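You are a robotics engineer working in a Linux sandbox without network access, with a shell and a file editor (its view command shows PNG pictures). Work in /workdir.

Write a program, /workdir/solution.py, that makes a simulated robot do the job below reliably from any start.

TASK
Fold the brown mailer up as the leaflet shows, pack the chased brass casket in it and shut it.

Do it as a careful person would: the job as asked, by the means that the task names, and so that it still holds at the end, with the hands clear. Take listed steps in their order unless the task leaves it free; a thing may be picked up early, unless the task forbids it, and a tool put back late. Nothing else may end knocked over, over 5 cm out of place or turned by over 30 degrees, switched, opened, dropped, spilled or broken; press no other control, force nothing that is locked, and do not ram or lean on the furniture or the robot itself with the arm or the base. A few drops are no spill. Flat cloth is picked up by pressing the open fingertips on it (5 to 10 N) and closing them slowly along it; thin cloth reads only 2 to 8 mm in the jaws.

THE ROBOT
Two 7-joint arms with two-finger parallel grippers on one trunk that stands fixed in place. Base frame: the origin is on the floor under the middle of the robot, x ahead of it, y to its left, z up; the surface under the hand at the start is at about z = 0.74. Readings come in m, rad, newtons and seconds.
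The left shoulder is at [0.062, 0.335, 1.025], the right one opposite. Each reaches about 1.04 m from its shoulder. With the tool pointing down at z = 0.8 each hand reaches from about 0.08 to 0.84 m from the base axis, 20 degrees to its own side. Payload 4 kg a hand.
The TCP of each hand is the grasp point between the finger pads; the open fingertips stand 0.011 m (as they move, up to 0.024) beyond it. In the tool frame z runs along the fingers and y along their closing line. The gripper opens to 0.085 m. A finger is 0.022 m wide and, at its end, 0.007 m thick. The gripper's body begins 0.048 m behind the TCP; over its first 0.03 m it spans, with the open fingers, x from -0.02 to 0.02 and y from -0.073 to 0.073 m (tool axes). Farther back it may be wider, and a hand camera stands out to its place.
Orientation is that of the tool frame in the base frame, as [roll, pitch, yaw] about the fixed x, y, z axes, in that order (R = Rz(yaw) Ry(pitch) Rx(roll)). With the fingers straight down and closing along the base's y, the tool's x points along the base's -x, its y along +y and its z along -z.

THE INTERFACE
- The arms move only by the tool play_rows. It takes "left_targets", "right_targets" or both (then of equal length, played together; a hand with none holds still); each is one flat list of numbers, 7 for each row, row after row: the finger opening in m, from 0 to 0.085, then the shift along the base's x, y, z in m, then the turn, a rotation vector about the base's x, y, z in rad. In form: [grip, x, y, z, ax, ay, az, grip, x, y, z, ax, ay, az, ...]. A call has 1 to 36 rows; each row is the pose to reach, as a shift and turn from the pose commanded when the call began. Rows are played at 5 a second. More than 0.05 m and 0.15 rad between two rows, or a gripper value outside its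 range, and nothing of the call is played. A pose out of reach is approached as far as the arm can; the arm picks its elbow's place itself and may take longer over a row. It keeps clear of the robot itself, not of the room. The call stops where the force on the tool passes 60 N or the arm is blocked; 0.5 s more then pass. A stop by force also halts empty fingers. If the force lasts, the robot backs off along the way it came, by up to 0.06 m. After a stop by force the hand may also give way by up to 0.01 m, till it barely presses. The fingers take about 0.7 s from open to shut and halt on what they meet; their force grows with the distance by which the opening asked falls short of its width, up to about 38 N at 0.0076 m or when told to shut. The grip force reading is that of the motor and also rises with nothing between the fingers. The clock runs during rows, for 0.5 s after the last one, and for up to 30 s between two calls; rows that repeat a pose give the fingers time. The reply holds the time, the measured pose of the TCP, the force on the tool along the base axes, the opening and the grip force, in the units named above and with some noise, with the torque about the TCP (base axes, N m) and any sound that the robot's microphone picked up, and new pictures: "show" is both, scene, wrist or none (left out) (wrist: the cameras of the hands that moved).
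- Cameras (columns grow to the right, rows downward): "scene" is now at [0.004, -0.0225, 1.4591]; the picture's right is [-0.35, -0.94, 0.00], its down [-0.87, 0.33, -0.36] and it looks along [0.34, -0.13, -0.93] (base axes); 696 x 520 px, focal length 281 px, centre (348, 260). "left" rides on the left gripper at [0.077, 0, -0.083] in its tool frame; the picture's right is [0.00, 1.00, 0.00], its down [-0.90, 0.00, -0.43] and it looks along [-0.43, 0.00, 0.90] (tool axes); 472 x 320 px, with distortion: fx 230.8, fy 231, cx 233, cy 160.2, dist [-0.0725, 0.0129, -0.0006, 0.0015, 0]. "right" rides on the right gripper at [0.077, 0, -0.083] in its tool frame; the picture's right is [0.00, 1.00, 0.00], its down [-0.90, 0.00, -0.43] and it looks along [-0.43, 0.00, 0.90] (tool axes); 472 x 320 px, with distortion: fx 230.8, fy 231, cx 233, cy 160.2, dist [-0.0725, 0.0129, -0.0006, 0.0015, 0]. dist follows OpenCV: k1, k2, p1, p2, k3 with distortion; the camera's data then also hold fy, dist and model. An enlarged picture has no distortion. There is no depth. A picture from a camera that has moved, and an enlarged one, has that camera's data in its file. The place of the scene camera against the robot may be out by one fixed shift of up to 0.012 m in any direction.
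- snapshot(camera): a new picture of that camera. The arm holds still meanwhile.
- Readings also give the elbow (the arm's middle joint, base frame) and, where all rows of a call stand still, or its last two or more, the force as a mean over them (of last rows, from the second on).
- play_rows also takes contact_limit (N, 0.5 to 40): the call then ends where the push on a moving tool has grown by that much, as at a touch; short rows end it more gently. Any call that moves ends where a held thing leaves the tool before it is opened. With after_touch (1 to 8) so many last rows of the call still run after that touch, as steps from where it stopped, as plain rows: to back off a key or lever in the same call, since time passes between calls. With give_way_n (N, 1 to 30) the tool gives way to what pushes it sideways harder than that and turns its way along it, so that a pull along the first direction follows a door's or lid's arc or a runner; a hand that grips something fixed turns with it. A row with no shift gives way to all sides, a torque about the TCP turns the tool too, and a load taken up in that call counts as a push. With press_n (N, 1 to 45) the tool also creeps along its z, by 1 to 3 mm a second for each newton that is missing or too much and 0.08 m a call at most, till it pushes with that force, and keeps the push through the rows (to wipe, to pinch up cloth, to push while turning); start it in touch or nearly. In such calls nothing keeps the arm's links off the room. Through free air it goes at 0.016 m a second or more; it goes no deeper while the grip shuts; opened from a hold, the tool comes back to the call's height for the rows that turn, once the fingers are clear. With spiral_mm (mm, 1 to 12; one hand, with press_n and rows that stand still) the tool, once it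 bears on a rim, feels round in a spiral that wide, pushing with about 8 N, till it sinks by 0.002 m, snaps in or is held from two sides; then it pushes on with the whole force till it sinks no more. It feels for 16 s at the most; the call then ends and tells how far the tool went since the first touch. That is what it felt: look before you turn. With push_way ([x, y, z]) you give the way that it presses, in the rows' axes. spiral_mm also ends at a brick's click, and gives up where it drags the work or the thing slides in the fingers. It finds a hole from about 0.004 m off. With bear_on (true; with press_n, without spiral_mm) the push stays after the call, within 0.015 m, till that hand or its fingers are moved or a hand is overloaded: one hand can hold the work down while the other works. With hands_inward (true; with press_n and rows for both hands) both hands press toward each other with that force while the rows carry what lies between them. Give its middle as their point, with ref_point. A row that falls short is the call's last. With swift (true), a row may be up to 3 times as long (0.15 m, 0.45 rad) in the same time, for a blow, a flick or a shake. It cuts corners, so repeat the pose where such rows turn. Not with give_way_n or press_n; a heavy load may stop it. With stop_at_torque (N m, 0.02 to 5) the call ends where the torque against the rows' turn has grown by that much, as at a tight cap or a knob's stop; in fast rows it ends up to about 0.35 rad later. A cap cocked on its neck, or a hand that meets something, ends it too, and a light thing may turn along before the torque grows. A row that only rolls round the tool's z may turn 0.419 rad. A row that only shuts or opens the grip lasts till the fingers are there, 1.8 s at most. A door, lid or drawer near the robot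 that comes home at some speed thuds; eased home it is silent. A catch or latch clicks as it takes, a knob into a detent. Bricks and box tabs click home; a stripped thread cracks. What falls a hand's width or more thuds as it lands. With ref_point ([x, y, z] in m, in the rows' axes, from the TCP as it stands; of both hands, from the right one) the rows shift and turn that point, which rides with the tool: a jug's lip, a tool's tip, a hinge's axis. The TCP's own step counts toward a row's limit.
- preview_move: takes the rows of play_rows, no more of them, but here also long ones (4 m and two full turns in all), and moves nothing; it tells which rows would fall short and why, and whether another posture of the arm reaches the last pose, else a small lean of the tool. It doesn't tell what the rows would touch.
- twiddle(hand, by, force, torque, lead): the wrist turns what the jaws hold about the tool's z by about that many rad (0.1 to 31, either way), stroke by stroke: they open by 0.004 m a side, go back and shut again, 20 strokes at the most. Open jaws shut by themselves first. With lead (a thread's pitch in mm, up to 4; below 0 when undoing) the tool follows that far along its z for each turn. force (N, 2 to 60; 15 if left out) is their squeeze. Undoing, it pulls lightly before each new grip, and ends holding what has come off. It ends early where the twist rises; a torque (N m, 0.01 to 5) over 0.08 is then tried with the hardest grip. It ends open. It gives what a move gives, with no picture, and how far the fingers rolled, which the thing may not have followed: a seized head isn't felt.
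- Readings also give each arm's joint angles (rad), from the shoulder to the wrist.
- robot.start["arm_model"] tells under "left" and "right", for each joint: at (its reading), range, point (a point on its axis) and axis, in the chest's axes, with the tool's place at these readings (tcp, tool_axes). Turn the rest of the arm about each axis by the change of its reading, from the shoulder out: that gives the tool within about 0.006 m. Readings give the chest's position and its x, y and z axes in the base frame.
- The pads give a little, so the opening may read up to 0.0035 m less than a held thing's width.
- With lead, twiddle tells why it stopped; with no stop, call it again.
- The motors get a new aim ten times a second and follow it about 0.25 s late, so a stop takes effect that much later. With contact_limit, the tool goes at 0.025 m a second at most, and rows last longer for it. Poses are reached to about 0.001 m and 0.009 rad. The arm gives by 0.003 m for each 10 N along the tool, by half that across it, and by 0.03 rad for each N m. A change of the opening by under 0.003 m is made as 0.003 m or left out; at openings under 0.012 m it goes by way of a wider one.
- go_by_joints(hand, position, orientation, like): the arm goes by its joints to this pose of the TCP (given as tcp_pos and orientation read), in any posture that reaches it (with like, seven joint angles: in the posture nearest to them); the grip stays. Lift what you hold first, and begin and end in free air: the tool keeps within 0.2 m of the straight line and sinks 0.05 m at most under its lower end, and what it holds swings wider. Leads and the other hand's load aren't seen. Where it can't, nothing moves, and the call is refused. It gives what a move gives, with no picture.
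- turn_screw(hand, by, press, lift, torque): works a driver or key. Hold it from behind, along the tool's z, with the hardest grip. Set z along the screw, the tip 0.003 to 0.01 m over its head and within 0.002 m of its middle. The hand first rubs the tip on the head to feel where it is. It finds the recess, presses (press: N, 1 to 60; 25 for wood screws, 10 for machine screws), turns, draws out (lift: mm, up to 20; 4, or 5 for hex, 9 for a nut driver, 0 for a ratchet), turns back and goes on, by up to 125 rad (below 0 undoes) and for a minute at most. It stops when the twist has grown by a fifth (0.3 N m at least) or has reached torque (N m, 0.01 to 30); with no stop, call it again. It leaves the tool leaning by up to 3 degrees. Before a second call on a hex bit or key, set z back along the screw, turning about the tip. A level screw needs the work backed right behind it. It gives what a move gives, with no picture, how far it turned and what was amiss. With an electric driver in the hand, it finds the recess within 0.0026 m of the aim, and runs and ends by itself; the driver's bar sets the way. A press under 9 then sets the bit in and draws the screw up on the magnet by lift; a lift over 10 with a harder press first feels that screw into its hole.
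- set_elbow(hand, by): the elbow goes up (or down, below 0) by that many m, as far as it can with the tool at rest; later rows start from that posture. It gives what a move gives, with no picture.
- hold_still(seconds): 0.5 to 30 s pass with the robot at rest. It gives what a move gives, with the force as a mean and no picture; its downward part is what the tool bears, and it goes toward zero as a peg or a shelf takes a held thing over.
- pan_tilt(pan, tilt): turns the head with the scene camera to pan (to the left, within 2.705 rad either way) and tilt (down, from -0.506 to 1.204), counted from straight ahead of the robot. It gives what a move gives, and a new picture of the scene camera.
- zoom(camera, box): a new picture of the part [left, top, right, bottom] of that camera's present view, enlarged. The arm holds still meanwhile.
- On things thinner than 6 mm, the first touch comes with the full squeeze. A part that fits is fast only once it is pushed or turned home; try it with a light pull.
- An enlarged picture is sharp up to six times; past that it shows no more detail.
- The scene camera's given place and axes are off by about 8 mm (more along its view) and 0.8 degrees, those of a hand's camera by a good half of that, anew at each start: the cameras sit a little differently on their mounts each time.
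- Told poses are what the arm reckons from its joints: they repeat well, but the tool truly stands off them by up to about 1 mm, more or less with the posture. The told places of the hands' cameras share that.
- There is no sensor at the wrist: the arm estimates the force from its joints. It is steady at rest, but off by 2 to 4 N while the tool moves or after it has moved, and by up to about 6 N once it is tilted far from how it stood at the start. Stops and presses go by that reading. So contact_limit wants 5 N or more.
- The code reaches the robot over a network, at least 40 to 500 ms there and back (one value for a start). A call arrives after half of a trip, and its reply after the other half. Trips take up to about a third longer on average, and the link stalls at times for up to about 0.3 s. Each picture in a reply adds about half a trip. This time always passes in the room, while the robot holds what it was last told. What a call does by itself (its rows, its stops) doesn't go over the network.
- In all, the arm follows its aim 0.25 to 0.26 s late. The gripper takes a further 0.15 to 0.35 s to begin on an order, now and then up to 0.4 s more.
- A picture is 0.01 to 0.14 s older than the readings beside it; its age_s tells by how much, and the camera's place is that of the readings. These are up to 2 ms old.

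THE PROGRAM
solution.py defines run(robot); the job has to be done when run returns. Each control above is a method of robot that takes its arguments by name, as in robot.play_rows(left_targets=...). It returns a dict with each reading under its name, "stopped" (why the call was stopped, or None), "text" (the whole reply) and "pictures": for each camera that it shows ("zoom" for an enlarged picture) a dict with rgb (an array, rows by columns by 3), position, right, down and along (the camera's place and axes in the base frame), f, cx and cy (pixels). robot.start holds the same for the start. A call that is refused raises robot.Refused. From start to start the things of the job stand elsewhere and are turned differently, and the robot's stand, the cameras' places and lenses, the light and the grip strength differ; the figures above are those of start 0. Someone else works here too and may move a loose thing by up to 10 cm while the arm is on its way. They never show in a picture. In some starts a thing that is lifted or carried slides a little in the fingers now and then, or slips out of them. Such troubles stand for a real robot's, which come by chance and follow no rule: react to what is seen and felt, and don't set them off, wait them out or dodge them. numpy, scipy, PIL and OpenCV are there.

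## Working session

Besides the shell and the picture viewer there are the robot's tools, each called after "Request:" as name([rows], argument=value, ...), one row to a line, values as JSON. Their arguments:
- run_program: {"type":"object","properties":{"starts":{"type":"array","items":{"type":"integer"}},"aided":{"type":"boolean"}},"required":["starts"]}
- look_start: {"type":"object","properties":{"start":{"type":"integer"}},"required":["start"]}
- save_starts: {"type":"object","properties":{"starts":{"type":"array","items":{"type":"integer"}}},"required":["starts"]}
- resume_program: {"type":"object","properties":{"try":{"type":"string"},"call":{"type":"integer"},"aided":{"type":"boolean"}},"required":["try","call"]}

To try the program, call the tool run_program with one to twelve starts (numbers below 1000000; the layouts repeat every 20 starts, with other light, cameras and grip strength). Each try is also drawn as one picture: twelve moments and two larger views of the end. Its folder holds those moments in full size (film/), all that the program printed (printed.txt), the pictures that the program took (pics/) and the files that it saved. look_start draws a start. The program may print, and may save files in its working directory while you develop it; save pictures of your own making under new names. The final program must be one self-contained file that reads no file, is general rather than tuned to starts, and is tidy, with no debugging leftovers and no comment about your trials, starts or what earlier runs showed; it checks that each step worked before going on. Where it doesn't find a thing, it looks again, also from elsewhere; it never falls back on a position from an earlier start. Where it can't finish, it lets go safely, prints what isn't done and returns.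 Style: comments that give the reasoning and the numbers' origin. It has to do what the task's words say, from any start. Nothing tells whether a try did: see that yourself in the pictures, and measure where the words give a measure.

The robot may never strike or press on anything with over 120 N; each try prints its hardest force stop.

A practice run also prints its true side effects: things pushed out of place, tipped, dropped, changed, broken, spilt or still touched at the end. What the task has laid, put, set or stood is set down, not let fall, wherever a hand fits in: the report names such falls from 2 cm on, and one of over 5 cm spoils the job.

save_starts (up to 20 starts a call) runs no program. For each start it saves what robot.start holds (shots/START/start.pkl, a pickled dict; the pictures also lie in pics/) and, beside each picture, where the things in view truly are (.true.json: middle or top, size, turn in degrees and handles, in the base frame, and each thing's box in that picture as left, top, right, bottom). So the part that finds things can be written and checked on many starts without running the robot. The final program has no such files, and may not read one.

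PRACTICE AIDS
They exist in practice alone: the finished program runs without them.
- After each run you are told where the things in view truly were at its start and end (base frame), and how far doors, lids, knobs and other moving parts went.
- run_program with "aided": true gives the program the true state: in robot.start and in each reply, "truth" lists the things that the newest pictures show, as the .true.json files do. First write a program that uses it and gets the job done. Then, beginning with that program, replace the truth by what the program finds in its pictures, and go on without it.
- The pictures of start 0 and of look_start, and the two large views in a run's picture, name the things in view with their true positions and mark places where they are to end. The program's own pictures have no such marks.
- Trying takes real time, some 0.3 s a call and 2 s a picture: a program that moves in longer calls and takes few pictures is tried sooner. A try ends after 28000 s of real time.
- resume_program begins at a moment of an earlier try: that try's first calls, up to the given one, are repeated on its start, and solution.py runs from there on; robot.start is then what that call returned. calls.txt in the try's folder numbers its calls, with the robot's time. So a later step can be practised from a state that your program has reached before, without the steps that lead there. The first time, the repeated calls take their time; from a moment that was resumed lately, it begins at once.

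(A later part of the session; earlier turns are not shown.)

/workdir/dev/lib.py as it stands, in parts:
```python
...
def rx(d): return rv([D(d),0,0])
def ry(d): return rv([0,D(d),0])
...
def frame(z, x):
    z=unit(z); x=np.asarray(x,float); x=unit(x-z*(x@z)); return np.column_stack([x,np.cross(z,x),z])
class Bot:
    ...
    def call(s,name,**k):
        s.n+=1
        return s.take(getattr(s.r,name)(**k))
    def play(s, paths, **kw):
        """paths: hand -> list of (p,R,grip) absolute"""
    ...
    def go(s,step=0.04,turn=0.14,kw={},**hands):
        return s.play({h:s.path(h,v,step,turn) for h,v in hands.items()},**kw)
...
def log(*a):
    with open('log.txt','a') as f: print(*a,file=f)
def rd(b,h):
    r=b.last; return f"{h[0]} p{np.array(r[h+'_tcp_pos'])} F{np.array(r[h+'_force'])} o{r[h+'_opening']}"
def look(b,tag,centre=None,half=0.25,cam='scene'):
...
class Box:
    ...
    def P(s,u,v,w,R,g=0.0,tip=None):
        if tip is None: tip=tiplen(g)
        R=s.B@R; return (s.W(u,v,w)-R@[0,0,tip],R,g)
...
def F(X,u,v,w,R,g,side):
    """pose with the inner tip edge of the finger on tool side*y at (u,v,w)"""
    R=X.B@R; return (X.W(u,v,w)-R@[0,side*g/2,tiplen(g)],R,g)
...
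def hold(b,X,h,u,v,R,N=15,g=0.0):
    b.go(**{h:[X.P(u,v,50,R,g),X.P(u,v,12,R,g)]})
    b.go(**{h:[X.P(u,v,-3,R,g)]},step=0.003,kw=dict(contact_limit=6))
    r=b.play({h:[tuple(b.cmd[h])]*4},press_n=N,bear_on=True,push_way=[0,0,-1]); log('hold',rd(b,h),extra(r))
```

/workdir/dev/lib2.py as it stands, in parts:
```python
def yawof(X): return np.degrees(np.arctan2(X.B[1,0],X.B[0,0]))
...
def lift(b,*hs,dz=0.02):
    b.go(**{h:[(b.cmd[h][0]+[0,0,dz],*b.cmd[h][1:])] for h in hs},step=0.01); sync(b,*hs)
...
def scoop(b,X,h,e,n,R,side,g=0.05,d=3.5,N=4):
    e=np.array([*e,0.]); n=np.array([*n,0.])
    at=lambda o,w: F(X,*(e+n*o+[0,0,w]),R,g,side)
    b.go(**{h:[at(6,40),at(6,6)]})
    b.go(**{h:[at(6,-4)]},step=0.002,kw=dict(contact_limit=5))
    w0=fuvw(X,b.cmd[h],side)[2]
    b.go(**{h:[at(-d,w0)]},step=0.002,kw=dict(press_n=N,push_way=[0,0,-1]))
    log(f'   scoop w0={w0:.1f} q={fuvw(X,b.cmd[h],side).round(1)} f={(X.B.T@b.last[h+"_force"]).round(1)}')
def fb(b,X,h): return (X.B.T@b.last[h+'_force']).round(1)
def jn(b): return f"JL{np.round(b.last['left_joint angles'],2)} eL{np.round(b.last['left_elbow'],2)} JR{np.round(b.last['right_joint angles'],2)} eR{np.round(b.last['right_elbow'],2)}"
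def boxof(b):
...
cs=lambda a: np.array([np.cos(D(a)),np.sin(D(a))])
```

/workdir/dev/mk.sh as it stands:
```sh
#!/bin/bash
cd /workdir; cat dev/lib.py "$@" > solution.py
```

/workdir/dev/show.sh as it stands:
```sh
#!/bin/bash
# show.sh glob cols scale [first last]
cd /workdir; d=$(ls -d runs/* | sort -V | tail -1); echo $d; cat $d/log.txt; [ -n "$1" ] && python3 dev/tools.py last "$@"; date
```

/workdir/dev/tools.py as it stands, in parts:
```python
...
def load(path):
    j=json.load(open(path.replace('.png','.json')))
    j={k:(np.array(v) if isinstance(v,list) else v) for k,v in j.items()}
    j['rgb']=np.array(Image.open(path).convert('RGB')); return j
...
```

View /workdir/start0/pics/000_scene.png

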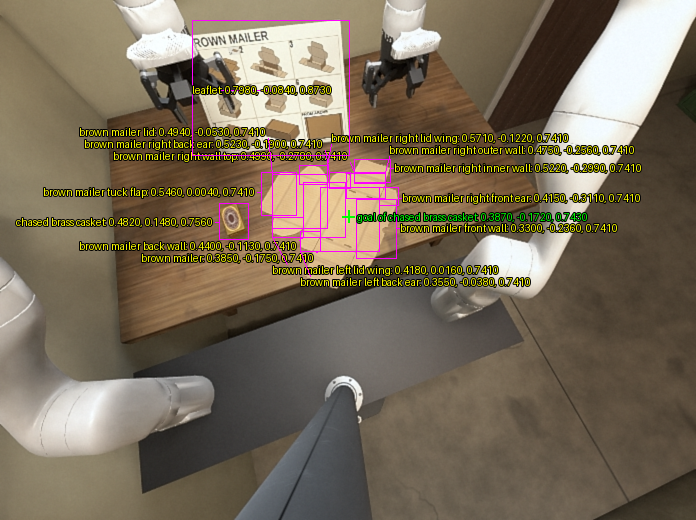

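```bash
cd /workdir; ls -la pics dev | head -80; ls runs/002_start3/pics | head -30; python3 - <<'E'
import json
t=json.load(open('shots/0/pics/000_scene.true.json'))
for x in (t if isinstance(t,list) else t.get('things',t)): print(x)
E
```

```text
dev:
total 76
drwxr-xr-x 2 agent agent 4096 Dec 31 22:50 .
drwxr-xr-x 7 agent agent 4096 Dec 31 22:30 ..
-rw-r--r-- 1 agent agent 1157 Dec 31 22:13 e1.py
-rw-r--r-- 1 agent agent 1050 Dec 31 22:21 e2.py
-rw-r--r-- 1 agent agent  350 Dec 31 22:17 e3.py
-rw-r--r-- 1 agent agent  367 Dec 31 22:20 e4.py
-rw-r--r-- 1 agent agent 1928 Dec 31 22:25 e5.py
-rw-r--r-- 1 agent agent  834 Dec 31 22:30 e6.py
-rw-r--r-- 1 agent agent 2027 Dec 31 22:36 e7.py
-rw-r--r-- 1 agent agent 1254 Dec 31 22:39 e8.py
-rw-r--r-- 1 agent agent 1486 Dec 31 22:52 e9.py
-rw-r--r-- 1 agent agent 6849 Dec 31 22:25 lib.py
-rw-r--r-- 1 agent agent 2632 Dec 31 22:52 lib2.py
-rwxr-xr-x 1 agent agent   59 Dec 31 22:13 mk.sh
-rwxr-xr-x 1 agent agent  180 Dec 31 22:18 show.sh
-rw-r--r-- 1 agent agent  852 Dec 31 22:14 t1.py
-rw-r--r-- 1 agent agent  513 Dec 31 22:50 t2.py
-rw-r--r-- 1 agent agent 2123 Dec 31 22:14 tools.py

pics:
total 16132
drwxr-xr-x 2 agent agent    4096 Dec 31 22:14 .
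drwxr-xr-x 7 agent agent    4096 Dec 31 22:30 ..
-rw-r--r-- 1 agent agent 2441616 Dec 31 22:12 leaf.png
-rw-r--r-- 1 agent agent 1290958 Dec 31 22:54 m.png
-rw-r--r-- 1 agent agent 2321264 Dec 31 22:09 m0.png
-rw-r--r-- 1 agent agent 2373980 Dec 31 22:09 m1.png
-rw-r--r-- 1 agent agent 2514819 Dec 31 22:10 m2.png
-rw-r--r-- 1 agent agent 2450138 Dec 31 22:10 m3.png
-rw-r--r-- 1 agent agent 3100991 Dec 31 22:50 o.png
000_left.json
000_left.png
000_right.json
000_right.png
000_scene.json
000_scene.png
001_zoom.json
001_zoom.png
002_zoom.json
002_zoom.png
003_zoom.json
003_zoom.png
004_zoom.json
004_zoom.png
005_zoom.json
005_zoom.png
006_zoom.json
006_zoom.png
007_zoom.json
007_zoom.png
008_zoom.json
008_zoom.png
{'name': 'brown mailer', 'centre': [0.385, -0.175, 0.741], 'size': [0.186, 0.108, 0.003], 'yaw': -42.0, 'tilt': 0, 'foot_top_z': [0.74, 0.743], 'box': [320, 187, 379, 251]}
{'name': 'chased brass casket', 'centre': [0.482, 0.148, 0.756], 'size': [0.092, 0.052, 0.031], 'yaw': -176.0, 'tilt': 0, 'foot_top_z': [0.74, 0.771], 'box': [219, 203, 248, 239]}
{'name': 'brown mailer inside', 'top': [0.387, -0.172, 0.743], 'size': [0.142, 0.081], 'yaw': -42.0}
{'name': 'brown mailer right inner wall', 'centre': [0.522, -0.299, 0.741], 'handles': [[0.537, -0.312, 0.741]], 'moves': 'turns', 'axis': [-0.67, -0.74, 0.0], 'pivot': [0.501, -0.28, 0.741], 'now': 0.0, 'shut_open': [90.0, 0.0], 'box': [354, 159, 390, 182]}
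{'name': 'brown mailer right wall top', 'centre': [0.499, -0.278, 0.741], 'moves': 'turns', 'axis': [-0.67, -0.74, 0.0], 'pivot': [0.496, -0.275, 0.741], 'now': 0.0, 'shut_open': [90.0, 0.0], 'box': [354, 172, 385, 183]}
{'name': 'brown mailer right outer wall', 'centre': [0.475, -0.256, 0.741], 'moves': 'turns', 'axis': [-0.67, -0.74, 0.0], 'pivot': [0.454, -0.237, 0.741], 'now': -0.0, 'shut_open': [90.0, 0.0], 'box': [346, 173, 385, 198]}
{'name': 'brown mailer right front ear', 'centre': [0.415, -0.311, 0.741], 'handles': [[0.431, -0.32, 0.741]], 'moves': 'turns', 'axis': [-0.67, -0.74, 0.0], 'pivot': [0.396, -0.297, 0.741], 'now': -0.0, 'shut_open': [90.0, 0.0], 'box': [379, 187, 398, 205]}
{'name': 'brown mailer right back ear', 'centre': [0.523, -0.19, 0.741], 'handles': [[0.534, -0.206, 0.741]], 'moves': 'turns', 'axis': [-0.67, -0.74, 0.0], 'pivot': [0.507, -0.173, 0.741], 'now': 0.0, 'shut_open': [90.0, 0.0], 'box': [329, 172, 350, 188]}
{'name': 'brown mailer right lid wing', 'centre': [0.571, -0.122, 0.741], 'handles': [[0.593, -0.126, 0.741]], 'moves': 'turns', 'axis': [-0.67, -0.74, 0.0], 'pivot': [0.554, -0.109, 0.741], 'now': 0.0, 'shut_open': [90.0, 0.0], 'box': [299, 165, 327, 184]}
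{'name': 'brown mailer tuck flap', 'centre': [0.546, 0.004, 0.741], 'handles': [[0.557, 0.017, 0.741]], 'moves': 'turns', 'axis': [0.74, -0.67, 0.0], 'pivot': [0.529, -0.015, 0.741], 'now': -0.0, 'shut_open': [90.0, 0.0], 'box': [261, 172, 296, 215]}
{'name': 'brown mailer front wall', 'centre': [0.33, -0.236, 0.741], 'moves': 'turns', 'axis': [-0.74, 0.67, 0.0], 'pivot': [0.349, -0.215, 0.741], 'now': 0.0, 'shut_open': [90.0, 0.0], 'box': [356, 199, 396, 258]}
{'name': 'brown mailer back wall', 'centre': [0.44, -0.113, 0.741], 'moves': 'turns', 'axis': [0.74, -0.67, 0.0], 'pivot': [0.421, -0.135, 0.741], 'now': -0.0, 'shut_open': [90.0, 0.0], 'box': [303, 182, 345, 237]}
{'name': 'brown mailer left lid wing', 'centre': [0.418, 0.016, 0.741], 'handles': [[0.412, 0.037, 0.741]], 'moves': 'turns', 'axis': [0.67, 0.74, 0.0], 'pivot': [0.432, 0.0, 0.741], 'now': 0.0, 'shut_open': [90.0, 0.0], 'box': [272, 217, 303, 237]}
{'name': 'brown mailer lid', 'centre': [0.494, -0.053, 0.741], 'moves': 'turns', 'axis': [0.74, -0.67, 0.0], 'pivot': [0.459, -0.092, 0.741], 'now': -0.0, 'shut_open': [90.0, 0.0], 'box': [272, 174, 327, 228]}
{'name': 'leaflet', 'centre': [0.798, -0.084, 0.873], 'size': [0.42, 0.193, 0.265], 'yaw': -101.0, 'tilt': 0, 'foot_top_z': [0.74, 1.005], 'box': [192, 20, 349, 155]}
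{'name': 'brown mailer left back ear', 'centre': [0.355, -0.038, 0.741], 'handles': [[0.339, -0.029, 0.741]], 'moves': 'turns', 'axis': [0.67, 0.74, 0.0], 'pivot': [0.374, -0.053, 0.741], 'now': 0.0, 'shut_open': [90.0, 0.0], 'box': [300, 231, 320, 251]}
```

View /workdir/pics/leaf.png

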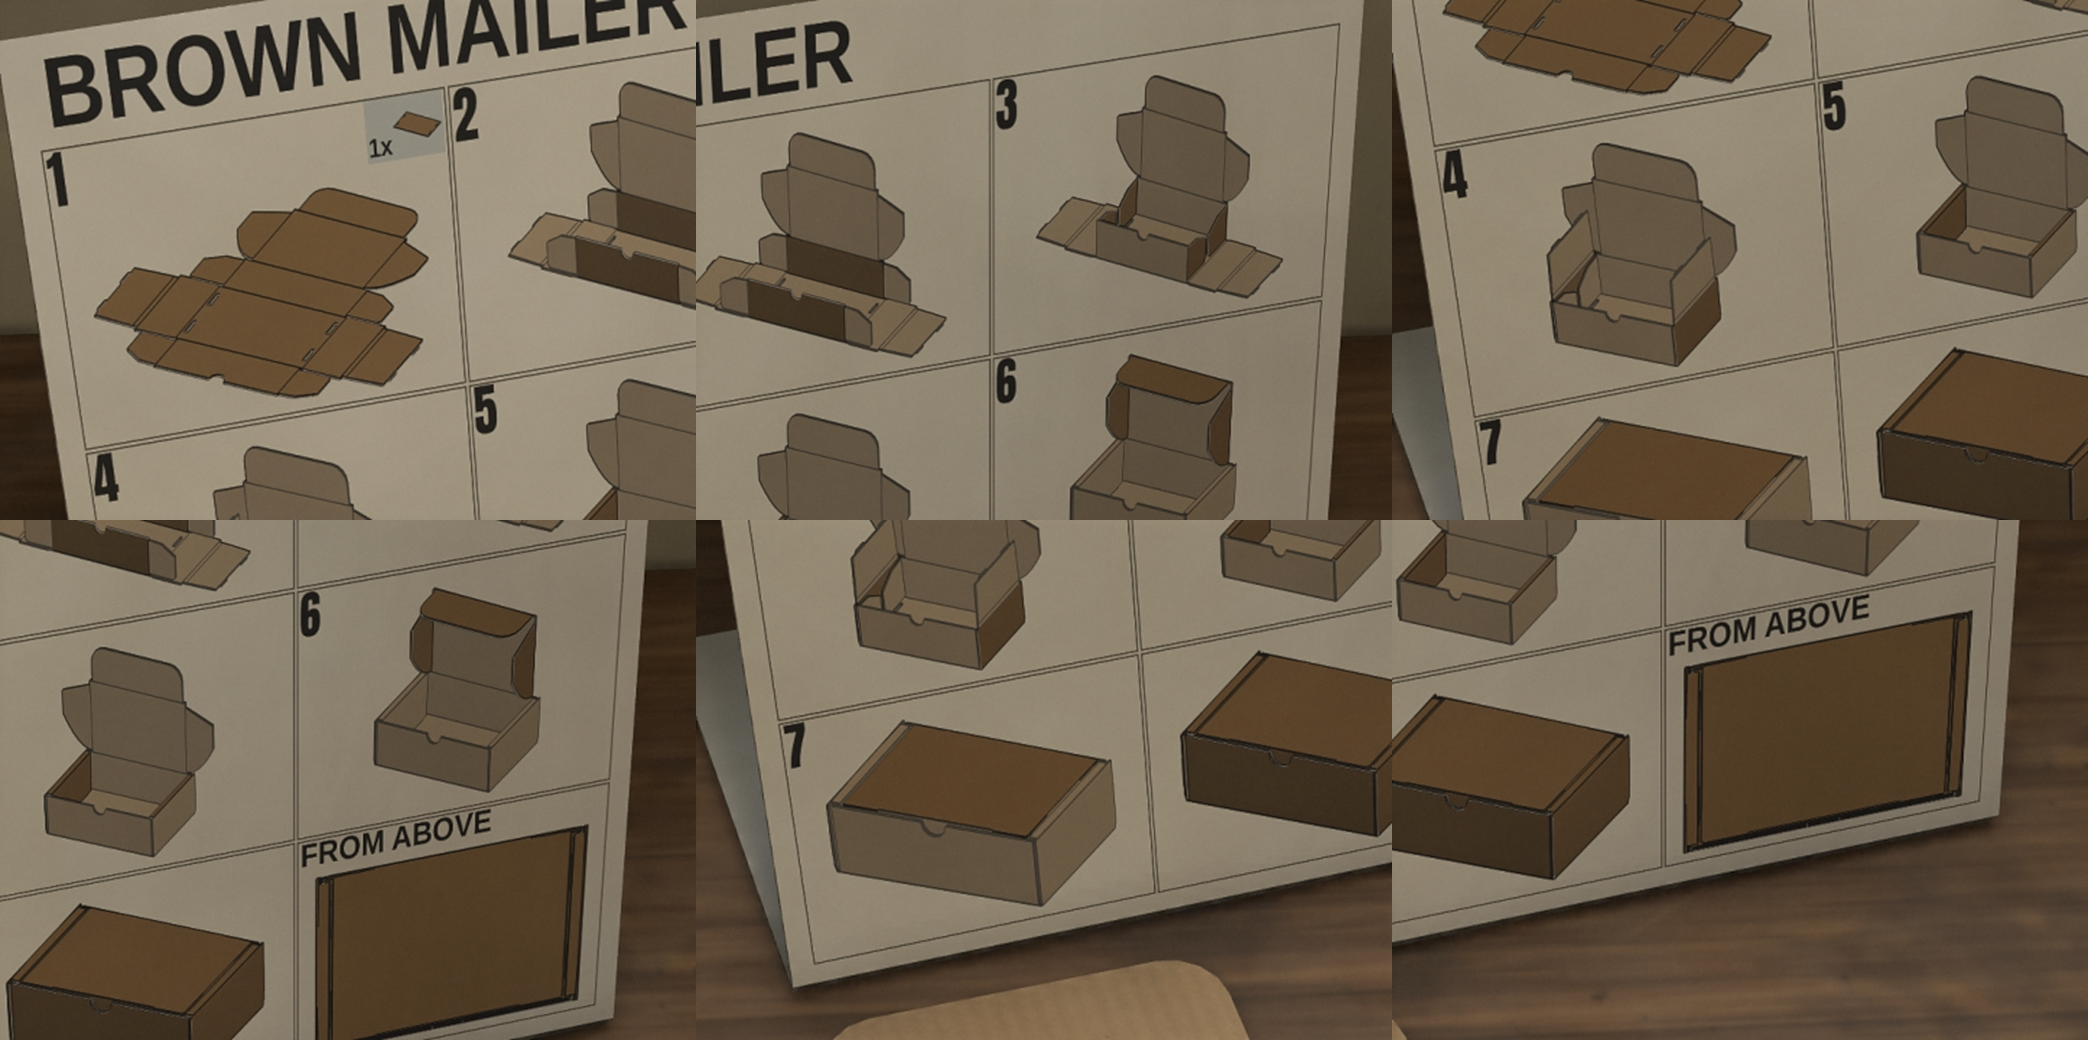

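View /workdir/pics/o.png

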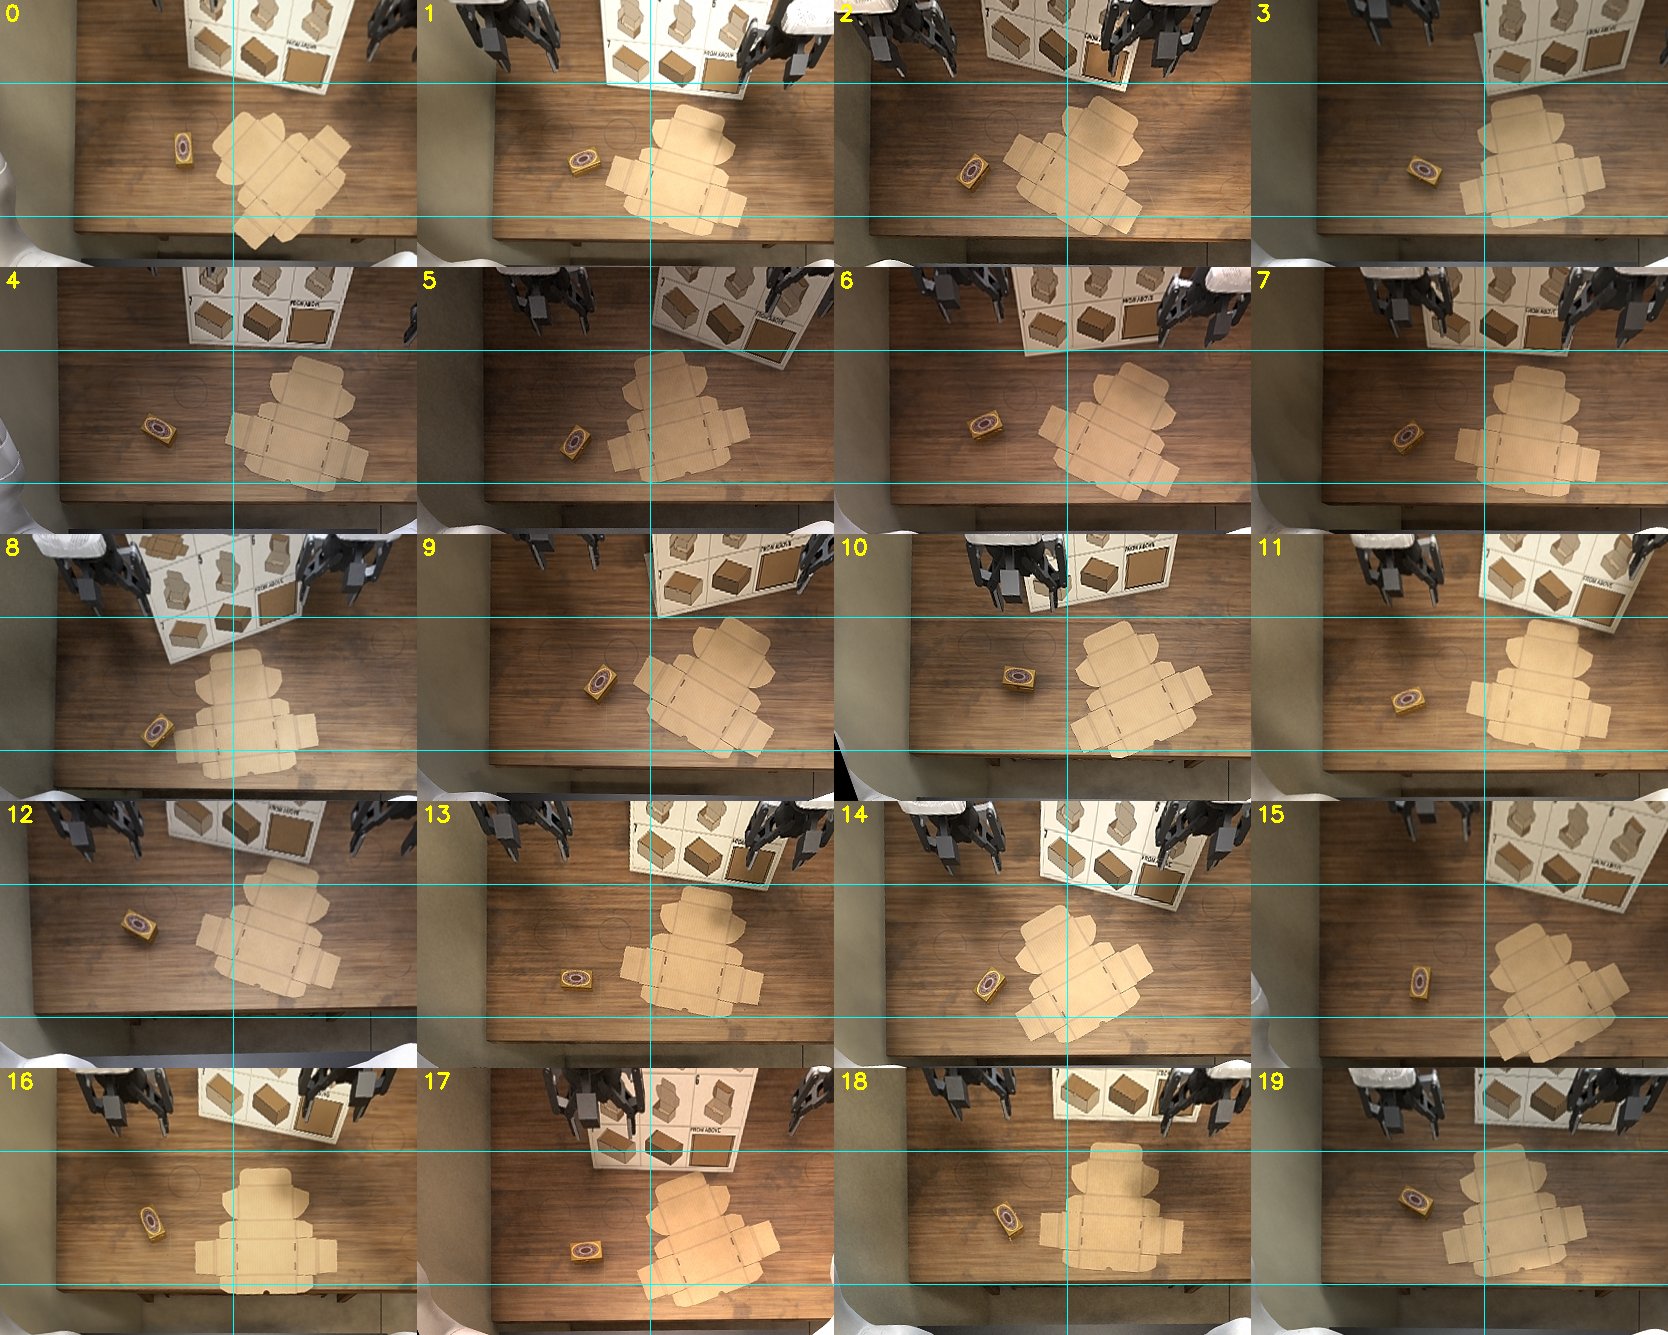

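```bash
cd /workdir; cat > dev/e10.py <<'E'
def run(robot):
    b=Bot(robot); look(b,'begin',centre=[0.4,-0.13,0.74]); X=boxof(b)
    hold(b,X,'left',0,-20,V,N=25,g=0.07)
    look(b,'held'); log(X.c,yawof(X)); Y=boxof(b); log(Y.c,yawof(Y))
    U=frame([0,0,-1],[-1,0,0])  # y=+v
    R=rx(-7)@U; g=0.05; u=0
    b.go(right=[F(X,u,272,100,R,g,1)]); log(jn(b))
    scoop(b,X,'right',(u,265.5),(0,1),R,1,d=3)
    b.play({'right':[F(X,u,*(np.array([215.5,0.5])+47.5*cs(a)),R,g,1) for a in np.linspace(0,75,26)[1:]]})
    look(b,'tuck up',half=0.3)
    b.go(right=[F(X,u,218,42,U,g,1),F(X,u,218,24,U,g,1),X.P(u,215.5,24,U,g)],step=0.008)
    b.go(right=[X.P(u,215.5,22,U,g-0.01*k) for k in range(6)]+[X.P(u,215.5,22,U,0)]*2)
    log(rd(b,'right')); look(b,'pinched',half=0.3)
    lift(b,'left',dz=0.04)
    hold(b,X,'left',-170,0,ry(-25)@V,N=25); look(b,'held',half=0.3)
    def chain(a,l,t):  # absolute angles of wall, lid, tuck
        q=np.array([54,1.4])+57*cs(a)+104.5*cs(l)+20.6*cs(t)
        return X.P(u,*q,rx(t-90)@U,0)
    def run_chain(a,c,n):
        b.go(right=[chain(*(np.array(a)+(np.array(c)-a)*t)) for t in np.linspace(0,1,n+1)[1:]])
        log(c,fb(b,X,'right'),fb(b,X,'left'),np.round(b.last['right_joint angles'],2)); look(b,'chain',half=0.3); return c
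    s=(0,0,90)
    for c in ((45,60,90),(90,105,100)): s=run_chain(s,c,10)
    b.call('hold_still',seconds=3)
    for c in ((35,35,70),(50,30,70),(90,50,80),(130,80,90),(157,100,100)): s=run_chain(s,c,10)
E
dev/mk.sh dev/lib2.py dev/e10.py
```

```text
(no output)
```

Request:
resume_program(try="016_start0", call=18, aided=true)

```text
start 0: the program ran to its end; ended at 91 s after 35 calls; force stops 0; side effects: mailer left inner is still touched; picture: runs/017_start0/film.png
truly, at the start (base frame, m): brown mailer middle [0.385, -0.175, 0.741], turned -42.0 degrees; chased brass casket middle [0.482, 0.148, 0.756], turned -176.0 degrees; brown mailer inside top [0.387, -0.172, 0.743], turned -42.0 degrees; brown mailer right inner wall middle [0.522, -0.299, 0.741], turned to 0.0 degrees (shut 90.0, open 0.0); brown mailer right wall top middle [0.499, -0.278, 0.741], turned to 0.0 degrees (shut 90.0, open 0.0); brown mailer right outer wall middle [0.475, -0.256, 0.741], turned to -0.0 degrees (shut 90.0, open 0.0); brown mailer right front ear middle [0.415, -0.311, 0.741], turned to -0.0 degrees (shut 90.0, open 0.0); brown mailer right back ear middle [0.523, -0.19, 0.741], turned to 0.0 degrees (shut 90.0, open 0.0); brown mailer right lid wing middle [0.571, -0.122, 0.741], turned to 0.0 degrees (shut 90.0, open 0.0); brown mailer tuck flap middle [0.546, 0.004, 0.741], turned to -0.0 degrees (shut 90.0, open 0.0); brown mailer front wall middle [0.33, -0.236, 0.741], turned to 0.0 degrees (shut 90.0, open 0.0); brown mailer back wall middle [0.44, -0.113, 0.741], turned to -0.0 degrees (shut 90.0, open 0.0); brown mailer left lid wing middle [0.418, 0.016, 0.741], turned to 0.0 degrees (shut 90.0, open 0.0); brown mailer lid middle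 [0.494, -0.053, 0.741], turned to -0.0 degrees (shut 90.0, open 0.0); leaflet middle [0.798, -0.084, 0.873], turned -101.0 degrees; brown mailer left back ear middle [0.355, -0.038, 0.741], turned to 0.0 degrees (shut 90.0, open 0.0)
truly, at the end (base frame, m): brown mailer middle [0.34, -0.132, 0.742], turned -89.0 degrees; chased brass casket middle [0.482, 0.148, 0.756], turned -176.0 degrees; brown mailer inside top [0.344, -0.132, 0.743], turned -89.0 degrees; brown mailer left inner wall middle [0.338, 0.053, 0.741], turned to 0.3 degrees (shut 90.0, open 0.0); brown mailer left wall top middle [0.338, 0.022, 0.741], turned to -0.3 degrees (shut 90.0, open 0.0); brown mailer left outer wall middle [0.338, -0.01, 0.742], turned to -0.0 degrees (shut 90.0, open 0.0); brown mailer left back ear middle [0.42, -0.018, 0.742], turned to 0.0 degrees (shut 90.0, open 0.0); brown mailer left front ear middle [0.257, -0.02, 0.742], turned to 0.2 degrees (shut 90.0, open 0.0); brown mailer front wall middle [0.258, -0.133, 0.742], turned to 0.2 degrees (shut 90.0, open 0.0); brown mailer left lid wing middle [0.503, -0.028, 0.742], turned to 0.0 degrees (shut 90.0, open 0.0); brown mailer back wall middle [0.422, -0.131, 0.742], turned to -0.0 degrees (shut 90.0, open 0.0); brown mailer right outer wall middle [0.341, -0.254, 0.742], turned to 0.3 degrees (shut 90.0, open 0.0); brown mailer right front ear middle [0.26, -0.247, 0.742], turned to 0.0 degrees (shut 90.0, open 0.0); brown mailer right back ear middle [0.422, -0.245, 0.742], turned to 0.0 degrees (shut 90.0, open 0.0); brown mailer right wall top middle [0.342, -0.286, 0.742], turned to 0.1 degrees (shut 90.0, open 0.0); brown mailer lid middle [0.503, -0.13, 0.742], turned to 0.3 degrees (shut 90.0, open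 0.0)
truly, parts that move: brown mailer right inner wall turns from 90 (shut) to 0 (open) degrees: 0 at the start, 0 to 0 on the way, 0 at the end; brown mailer right wall top turns from 90 (shut) to 0 (open) degrees: 0 at the start, 0 to 0.1 on the way, 0.1 at the end; brown mailer right outer wall turns from 90 (shut) to 0 (open) degrees: -0 at the start, -0 to 0.3 on the way, 0.3 at the end; brown mailer right front ear turns from 90 (shut) to 0 (open) degrees: -0 at the start, -0 to -0 on the way, 0 at the end; brown mailer right back ear turns from 90 (shut) to 0 (open) degrees: 0 at the start, 0 to 0 on the way, 0 at the end; brown mailer right lid wing turns from 90 (shut) to 0 (open) degrees: 0 at the start, 0 to 0 on the way, 0 at the end; brown mailer tuck flap turns from 90 (shut) to 0 (open) degrees: -0 at the start, -0 to 16.7 on the way, 16.7 at the end; brown mailer front wall turns from 90 (shut) to 0 (open) degrees: 0 at the start, 0 to 0.2 on the way, 0.2 at the end
```

```bash
cd /workdir; dev/show.sh '*zoom' 4 0.6
```

```text
runs/017_start0
2 begin  [0.346, -0.13, 0.742] -89.0 0
   STOP 4 stopped in row 6 (left hand): the force on the tool changed by as much
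hold l p[ 0.3271 -0.1324  0.7577] F[-2.   3.  24.2] o0.0728 left joints allow a turn about the tool's z of: [1.745, -5.934]
6 held  [0.346, -0.13, 0.741] -89.0 0
[ 0.3464 -0.13    0.74  ] -89.06599378363708
[ 0.3463 -0.13    0.74  ] -89.06228983051889
JL[ 0.8   0.92 -0.44  1.51  0.48  0.82  1.7 ] eL[0.3  0.1  1.28] JR[ 0.09  0.95 -0.57  1.09  0.41  1.34  0.98] eR[ 0.4  -0.3   1.27]
   STOP 9 stopped in row 6 (right hand): the force on the tool changed by as muc
   scoop w0=0.1 q=[  0.1 265.7  -0.1] f=[-1.4  6.7  0.8]
12 tuck up TF=17 [0.339, -0.133, 0.741] -89.0 0
r p[ 0.5575 -0.1267  0.7847] F[-1.1  0.  -0.1] o0.0
15 pinched TF=17 [0.339, -0.133, 0.741] -89.0 0
   STOP 16 stopped in row 4 (left hand): the held thing left the tool; the comman
   STOP 18 stopped in row 6 (left hand): the force on the tool changed by as much
hold l p[0.3436 0.0503 0.7648] F[-3.   3.5 25.5] o0.0 left joints allow a turn about the tool's z of: [1.745, -6.283]
20 held TF=17 [0.34, -0.132, 0.742] -89.0 0
(45, 60, 90) [-0.5  1.5 -0.6] [-3.5 -2.7 25.5] [ 0.06  0.6  -0.6   1.59  0.37  1.08  0.83]
22 chain TF=17 [0.34, -0.132, 0.742] -89.0 0
(90, 105, 100) [ 0.4 -0.6 -1.2] [-3.6 -2.9 26. ] [ 0.11  0.23 -0.66  2.04  0.35  0.82  0.62]
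24 chain  [0.34, -0.132, 0.742] -89.0 0
(35, 35, 70) [-0.3 -1.4  2.4] [-3.9 -3.  25.9] [ 0.11  0.99 -0.55  1.    0.29  1.57  1.02]
27 chain TF=17 [0.34, -0.132, 0.742] -89.0 0
(50, 30, 70) [0.1 0.9 0.2] [-3.5 -2.9 25.8] [ 0.11  0.98 -0.56  1.03  0.29  1.56  1.01]
29 chain TF=17 [0.34, -0.132, 0.742] -89.0 0
(90, 50, 80) [ 0.4  0.6 -0.4] [-3.5 -2.7 25.5] [ 0.04  0.68 -0.63  1.46  0.29  1.28  0.89]
31 chain TF=17 [0.34, -0.132, 0.742] -89.0 0
(130, 80, 90) [ 0.6 -0.1 -0.2] [-3.4 -2.7 25.6] [ 0.05  0.38 -0.68  1.88  0.28  0.98  0.73]
33 chain  [0.34, -0.132, 0.742] -89.0 0
(157, 100, 100) [ 0.2 -0.2 -0.9] [-3.5 -2.7 25.8] [ 0.19  0.22 -0.66  2.19  0.4   0.7   0.45]
35 chain  [0.34, -0.132, 0.742] -89.0 0
/workdir/runs/017_start0 13
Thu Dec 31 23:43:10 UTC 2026
```

View /workdir/pics/m.png

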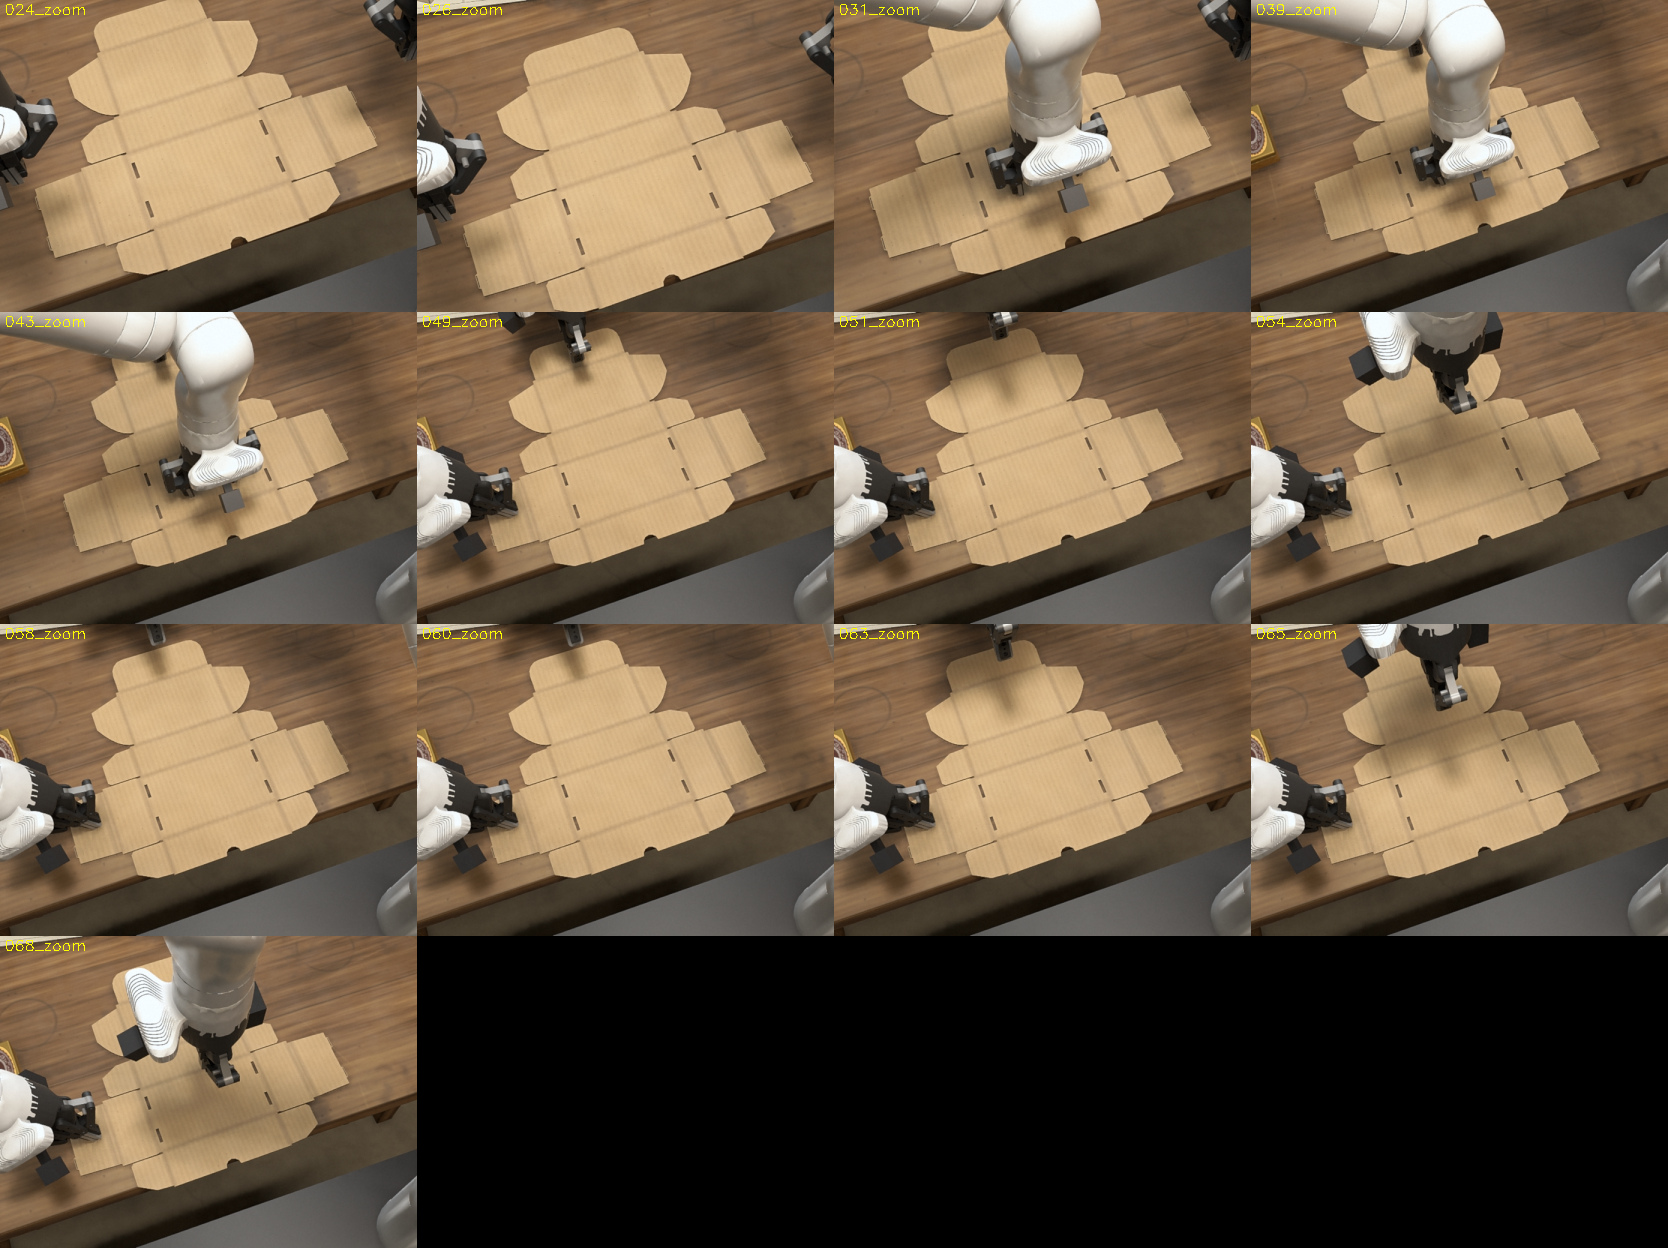

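```bash
cd /workdir; cat dev/e7.py; cat dev/e8.py; cat runs/013_start12/log.txt | head -40; cat runs/014_start18/log.txt | head -30
```

```text
def run(robot):
    b=Bot(robot); X=boxof(b); P=X.P; B=X.B
    hold(b,X,'left',-40,10,ry(-20)@V,N=15)
    g=0.05
    def scoop(e,n,L,R,d,amax,N=4):
        e=np.array([*e,0.]); n=np.array([*n,0.])
        at=lambda o,w: F(X,*(e+n*o+[0,0,w]),R,g,-1)
        b.go(right=[at(6,25),at(6,6)])
        b.go(right=[at(6,-4)],step=0.002,kw=dict(contact_limit=5))
        w0=fuvw(X,b.cmd['right'],-1)[2]
        b.go(right=[at(-d,w0)],step=0.002,kw=dict(press_n=N,push_way=[0,0,-1]))
        q=fuvw(X,b.cmd['right'],-1); f=B.T@b.last['right_force']
        b.play({'right':[at(-d-L*(1-np.cos(D(t))),w0+L*np.sin(D(t))) for t in np.linspace(0,amax,2+int(amax/3))[1:]]})
        log(f'   d={d} w0={w0:.1f} q={q.round(1)} f={f.round(1)} after {(B.T@b.last["right_force"]).round(1)}')
        return at
    b.go(right=[F(X,150,-80,60,V,g,-1)])
    for tilt in ():
        R=rx(tilt)@frame([0,0,-1],[-1,0,0]) if 0 else ry(tilt)@V
        b.go(right=[F(X,150,-80,60,R,g,-1)])
        for d in (0.5,1.5,2.5,3.5,5):
            at=scoop((140,-80),(1,0),50,R,d,11); look(b,f'tilt {tilt} d {d}')
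            b.go(right=[at(6,12)])
    at=scoop((140,-80),(1,0),50,ry(7)@V,3.5,45); R=ry(15)@V
    def tip(a,r): return F(X,90+r*np.cos(D(a))+1.4*np.sin(D(a)),-80,1.4+r*np.sin(D(a))-1.4*np.cos(D(a)),R,g,-1)
    prev=50
    for a in (90,165,165,175):
        b.go(right=[tip(t,38) for t in np.linspace(prev,a,8)],step=0.008); 
        if a==175: b.call('hold_still',seconds=10)
        look(b,f'push {a}')
        b.go(right=[tip(t,40) for t in np.linspace(a,30 if a==90 else 60,6)],step=0.012); look(b,f'back'); prev=60

    b.go(right=[F(X,250,-80,120,V,g,-1)],left=[P(-40,10,40,ry(-20)@V)])
    b.go(left=[P(0,0,40,V,0.085)])
    hold(b,X,'left',0,0,V,N=10,g=0.085)
    X2=Box(X.c[:2]+[-0.06,-0.03],np.degrees(np.arctan2(B[1,0],B[0,0]))+35)
    b.go(left=[X2.P(0,0,2.8,V,0.085)],step=0.01,turn=0.05,kw=dict(press_n=10,push_way=[0,0,-1]))
    b.go(left=[X2.P(0,0,100,V,0.085)]); look(b,'moved'); log(X2.c,np.degrees(np.arctan2(X2.B[1,0],X2.B[0,0])))
def run(robot):
    b=Bot(robot); X=Box([0.435,-0.1255],-94); P=X.P; B=X.B
    g=0.045; R=ry(15)@V
    def tip(a,r): return F(X,90+r*np.cos(D(a))+1.4*np.sin(D(a)),-80,1.4+r*np.sin(D(a))-1.4*np.cos(D(a)),R,g,-1)
    b.go(right=[F(X,155,-80,30,R,g,-1),F(X,155,-80,6,R,g,-1),F(X,141,-80,6,R,g,-1)])
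    b.go(right=[F(X,135,-80,6,R,g,-1),tip(30,42),tip(50,40)],step=0.004)
    prev=40
    for a,ts in ((92,(0.5,2,5,15,30)),(120,(0.5,5,15,30)),(140,(0.5,5,15))):
        for t in ts:
            b.go(right=[tip(x,38) for x in np.linspace(prev,a,5)],step=0.012); 
            b.call('hold_still',seconds=t)
            if t==0.5: look(b,f'push {a}')
            prev=a*0.55-12
            b.go(right=[tip(x,40) for x in np.linspace(a,prev,5)],step=0.015); look(b,f'held {t}')
    b.call('hold_still',seconds=30); look(b,'rest 30')
    # bend back with the inner finger
    def tip2(a,r): return F(X,90+r*np.cos(D(a))-1.4*np.sin(D(a)),-80,1.4+r*np.sin(D(a))+1.4*np.cos(D(a)),V,g,1)
    b.go(right=[F(X,140,-80,70,V,g,-1),tip2(125,70),tip2(125,40)])
    for a in (70,45,20):
        b.go(right=[tip2(x,40) for x in np.linspace(110,a,6)],step=0.012); look(b,f'pull {a}')
        b.go(right=[tip2(x,40) for x in np.linspace(a,110,6)],step=0.012); look(b,f'free')
   STOP 2 stopped in row 6 (left hand): the force on the tool changed by as much
hold l p[ 0.4901 -0.0778  0.7658] F[-3.9  3.6 14.9] o0.0 left joints allow a turn about the tool's z of: [0.873, -6.283]
   STOP 6 stopped in row 6 (right hand): the force on the tool changed by as muc
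   d=3.5 w0=-0.2 q=[139.3 -79.6  -0.6] f=[4.5 0.7 4.6] after [ 5.8 -1.6  3.6]
10 push 90 RFE=81 [0.47, -0.116, 0.741] -111.0 0
12 back RFE=43 [0.47, -0.116, 0.741] -111.0 0
14 push 165 RFE=162 [0.47, -0.116, 0.741] -111.0 0
16 back RFE=86 [0.47, -0.116, 0.741] -111.0 0
18 push 165 RFE=162 [0.47, -0.116, 0.741] -111.0 0
20 back RFE=90 [0.47, -0.116, 0.741] -111.0 0
23 push 175 RFE=172 [0.47, -0.116, 0.741] -111.0 0
25 back RFE=104 [0.47, -0.116, 0.741] -111.0 0
   OFF 26 left 0.0092 0.005 left joints allow a turn about the tool's z of: [0.873, -6.283] | right joints allow a turn about the tool's z of: [5.76, -2.094]
   OFF 27 left 0.0084 0.008 left joints allow a turn about the tool's z of: [0.873, -6.283]
   OFF 28 left 0.0092 0.007 left joints allow a turn about the tool's z of: [0.873, -6.283]
   STOP 29 stopped in row 3 (left hand): the force on the tool changed by as much
hold l p[ 0.4643 -0.1203  0.7534] F[-2.8  0.6  9.3] o0.0857 left joints allow a turn about the tool's z of: [0.873, -6.283]
   STOP 32 stopped in row 3 (left hand): the held thing left the tool; the comman
33 moved RFE=103 [0.419, -0.135, 0.742] -98.0 0
[ 0.4047 -0.1499  0.74  ] -73.85814481235586
6 push 92 RFE=89 [0.435, -0.126, 0.741] -94.0 0
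8 held 0.5 RFE=47 [0.435, -0.126, 0.741] -94.0 0
12 held 2 RFE=50 [0.435, -0.126, 0.741] -94.0 0
16 held 5 RFE=52 [0.435, -0.126, 0.741] -94.0 0
20 held 15 RFE=52 [0.435, -0.126, 0.741] -94.0 0
24 held 30 RFE=52 [0.435, -0.126, 0.741] -94.0 0
27 push 120 RFE=117 [0.435, -0.126, 0.741] -94.0 0
29 held 0.5 RFE=62 [0.435, -0.126, 0.741] -94.0 0
33 held 5 RFE=68 [0.435, -0.126, 0.741] -94.0 0
37 held 15 RFE=69 [0.435, -0.126, 0.741] -94.0 0
41 held 30 RFE=69 [0.435, -0.126, 0.741] -94.0 0
44 push 140 RFE=138 [0.435, -0.126, 0.741] -94.0 0
46 held 0.5 RFE=77 [0.435, -0.126, 0.741] -94.0 0
50 held 5 RFE=82 [0.435, -0.126, 0.741] -94.0 0
54 held 15 RFE=82 [0.435, -0.126, 0.741] -94.0 0
56 rest 30 RFE=82 [0.435, -0.126, 0.741] -94.0 0
59 pull 70 RFE=71 [0.435, -0.126, 0.741] -94.0 0
61 free RFE=71 [0.435, -0.126, 0.741] -94.0 0
63 pull 45 RFE=46 [0.435, -0.126, 0.741] -94.0 0
65 free RFE=66 [0.435, -0.126, 0.741] -94.0 0
67 pull 20 RFE=20 [0.435, -0.126, 0.741] -94.0 0
69 free RFE=45 [0.435, -0.126, 0.741] -94.0 0
```

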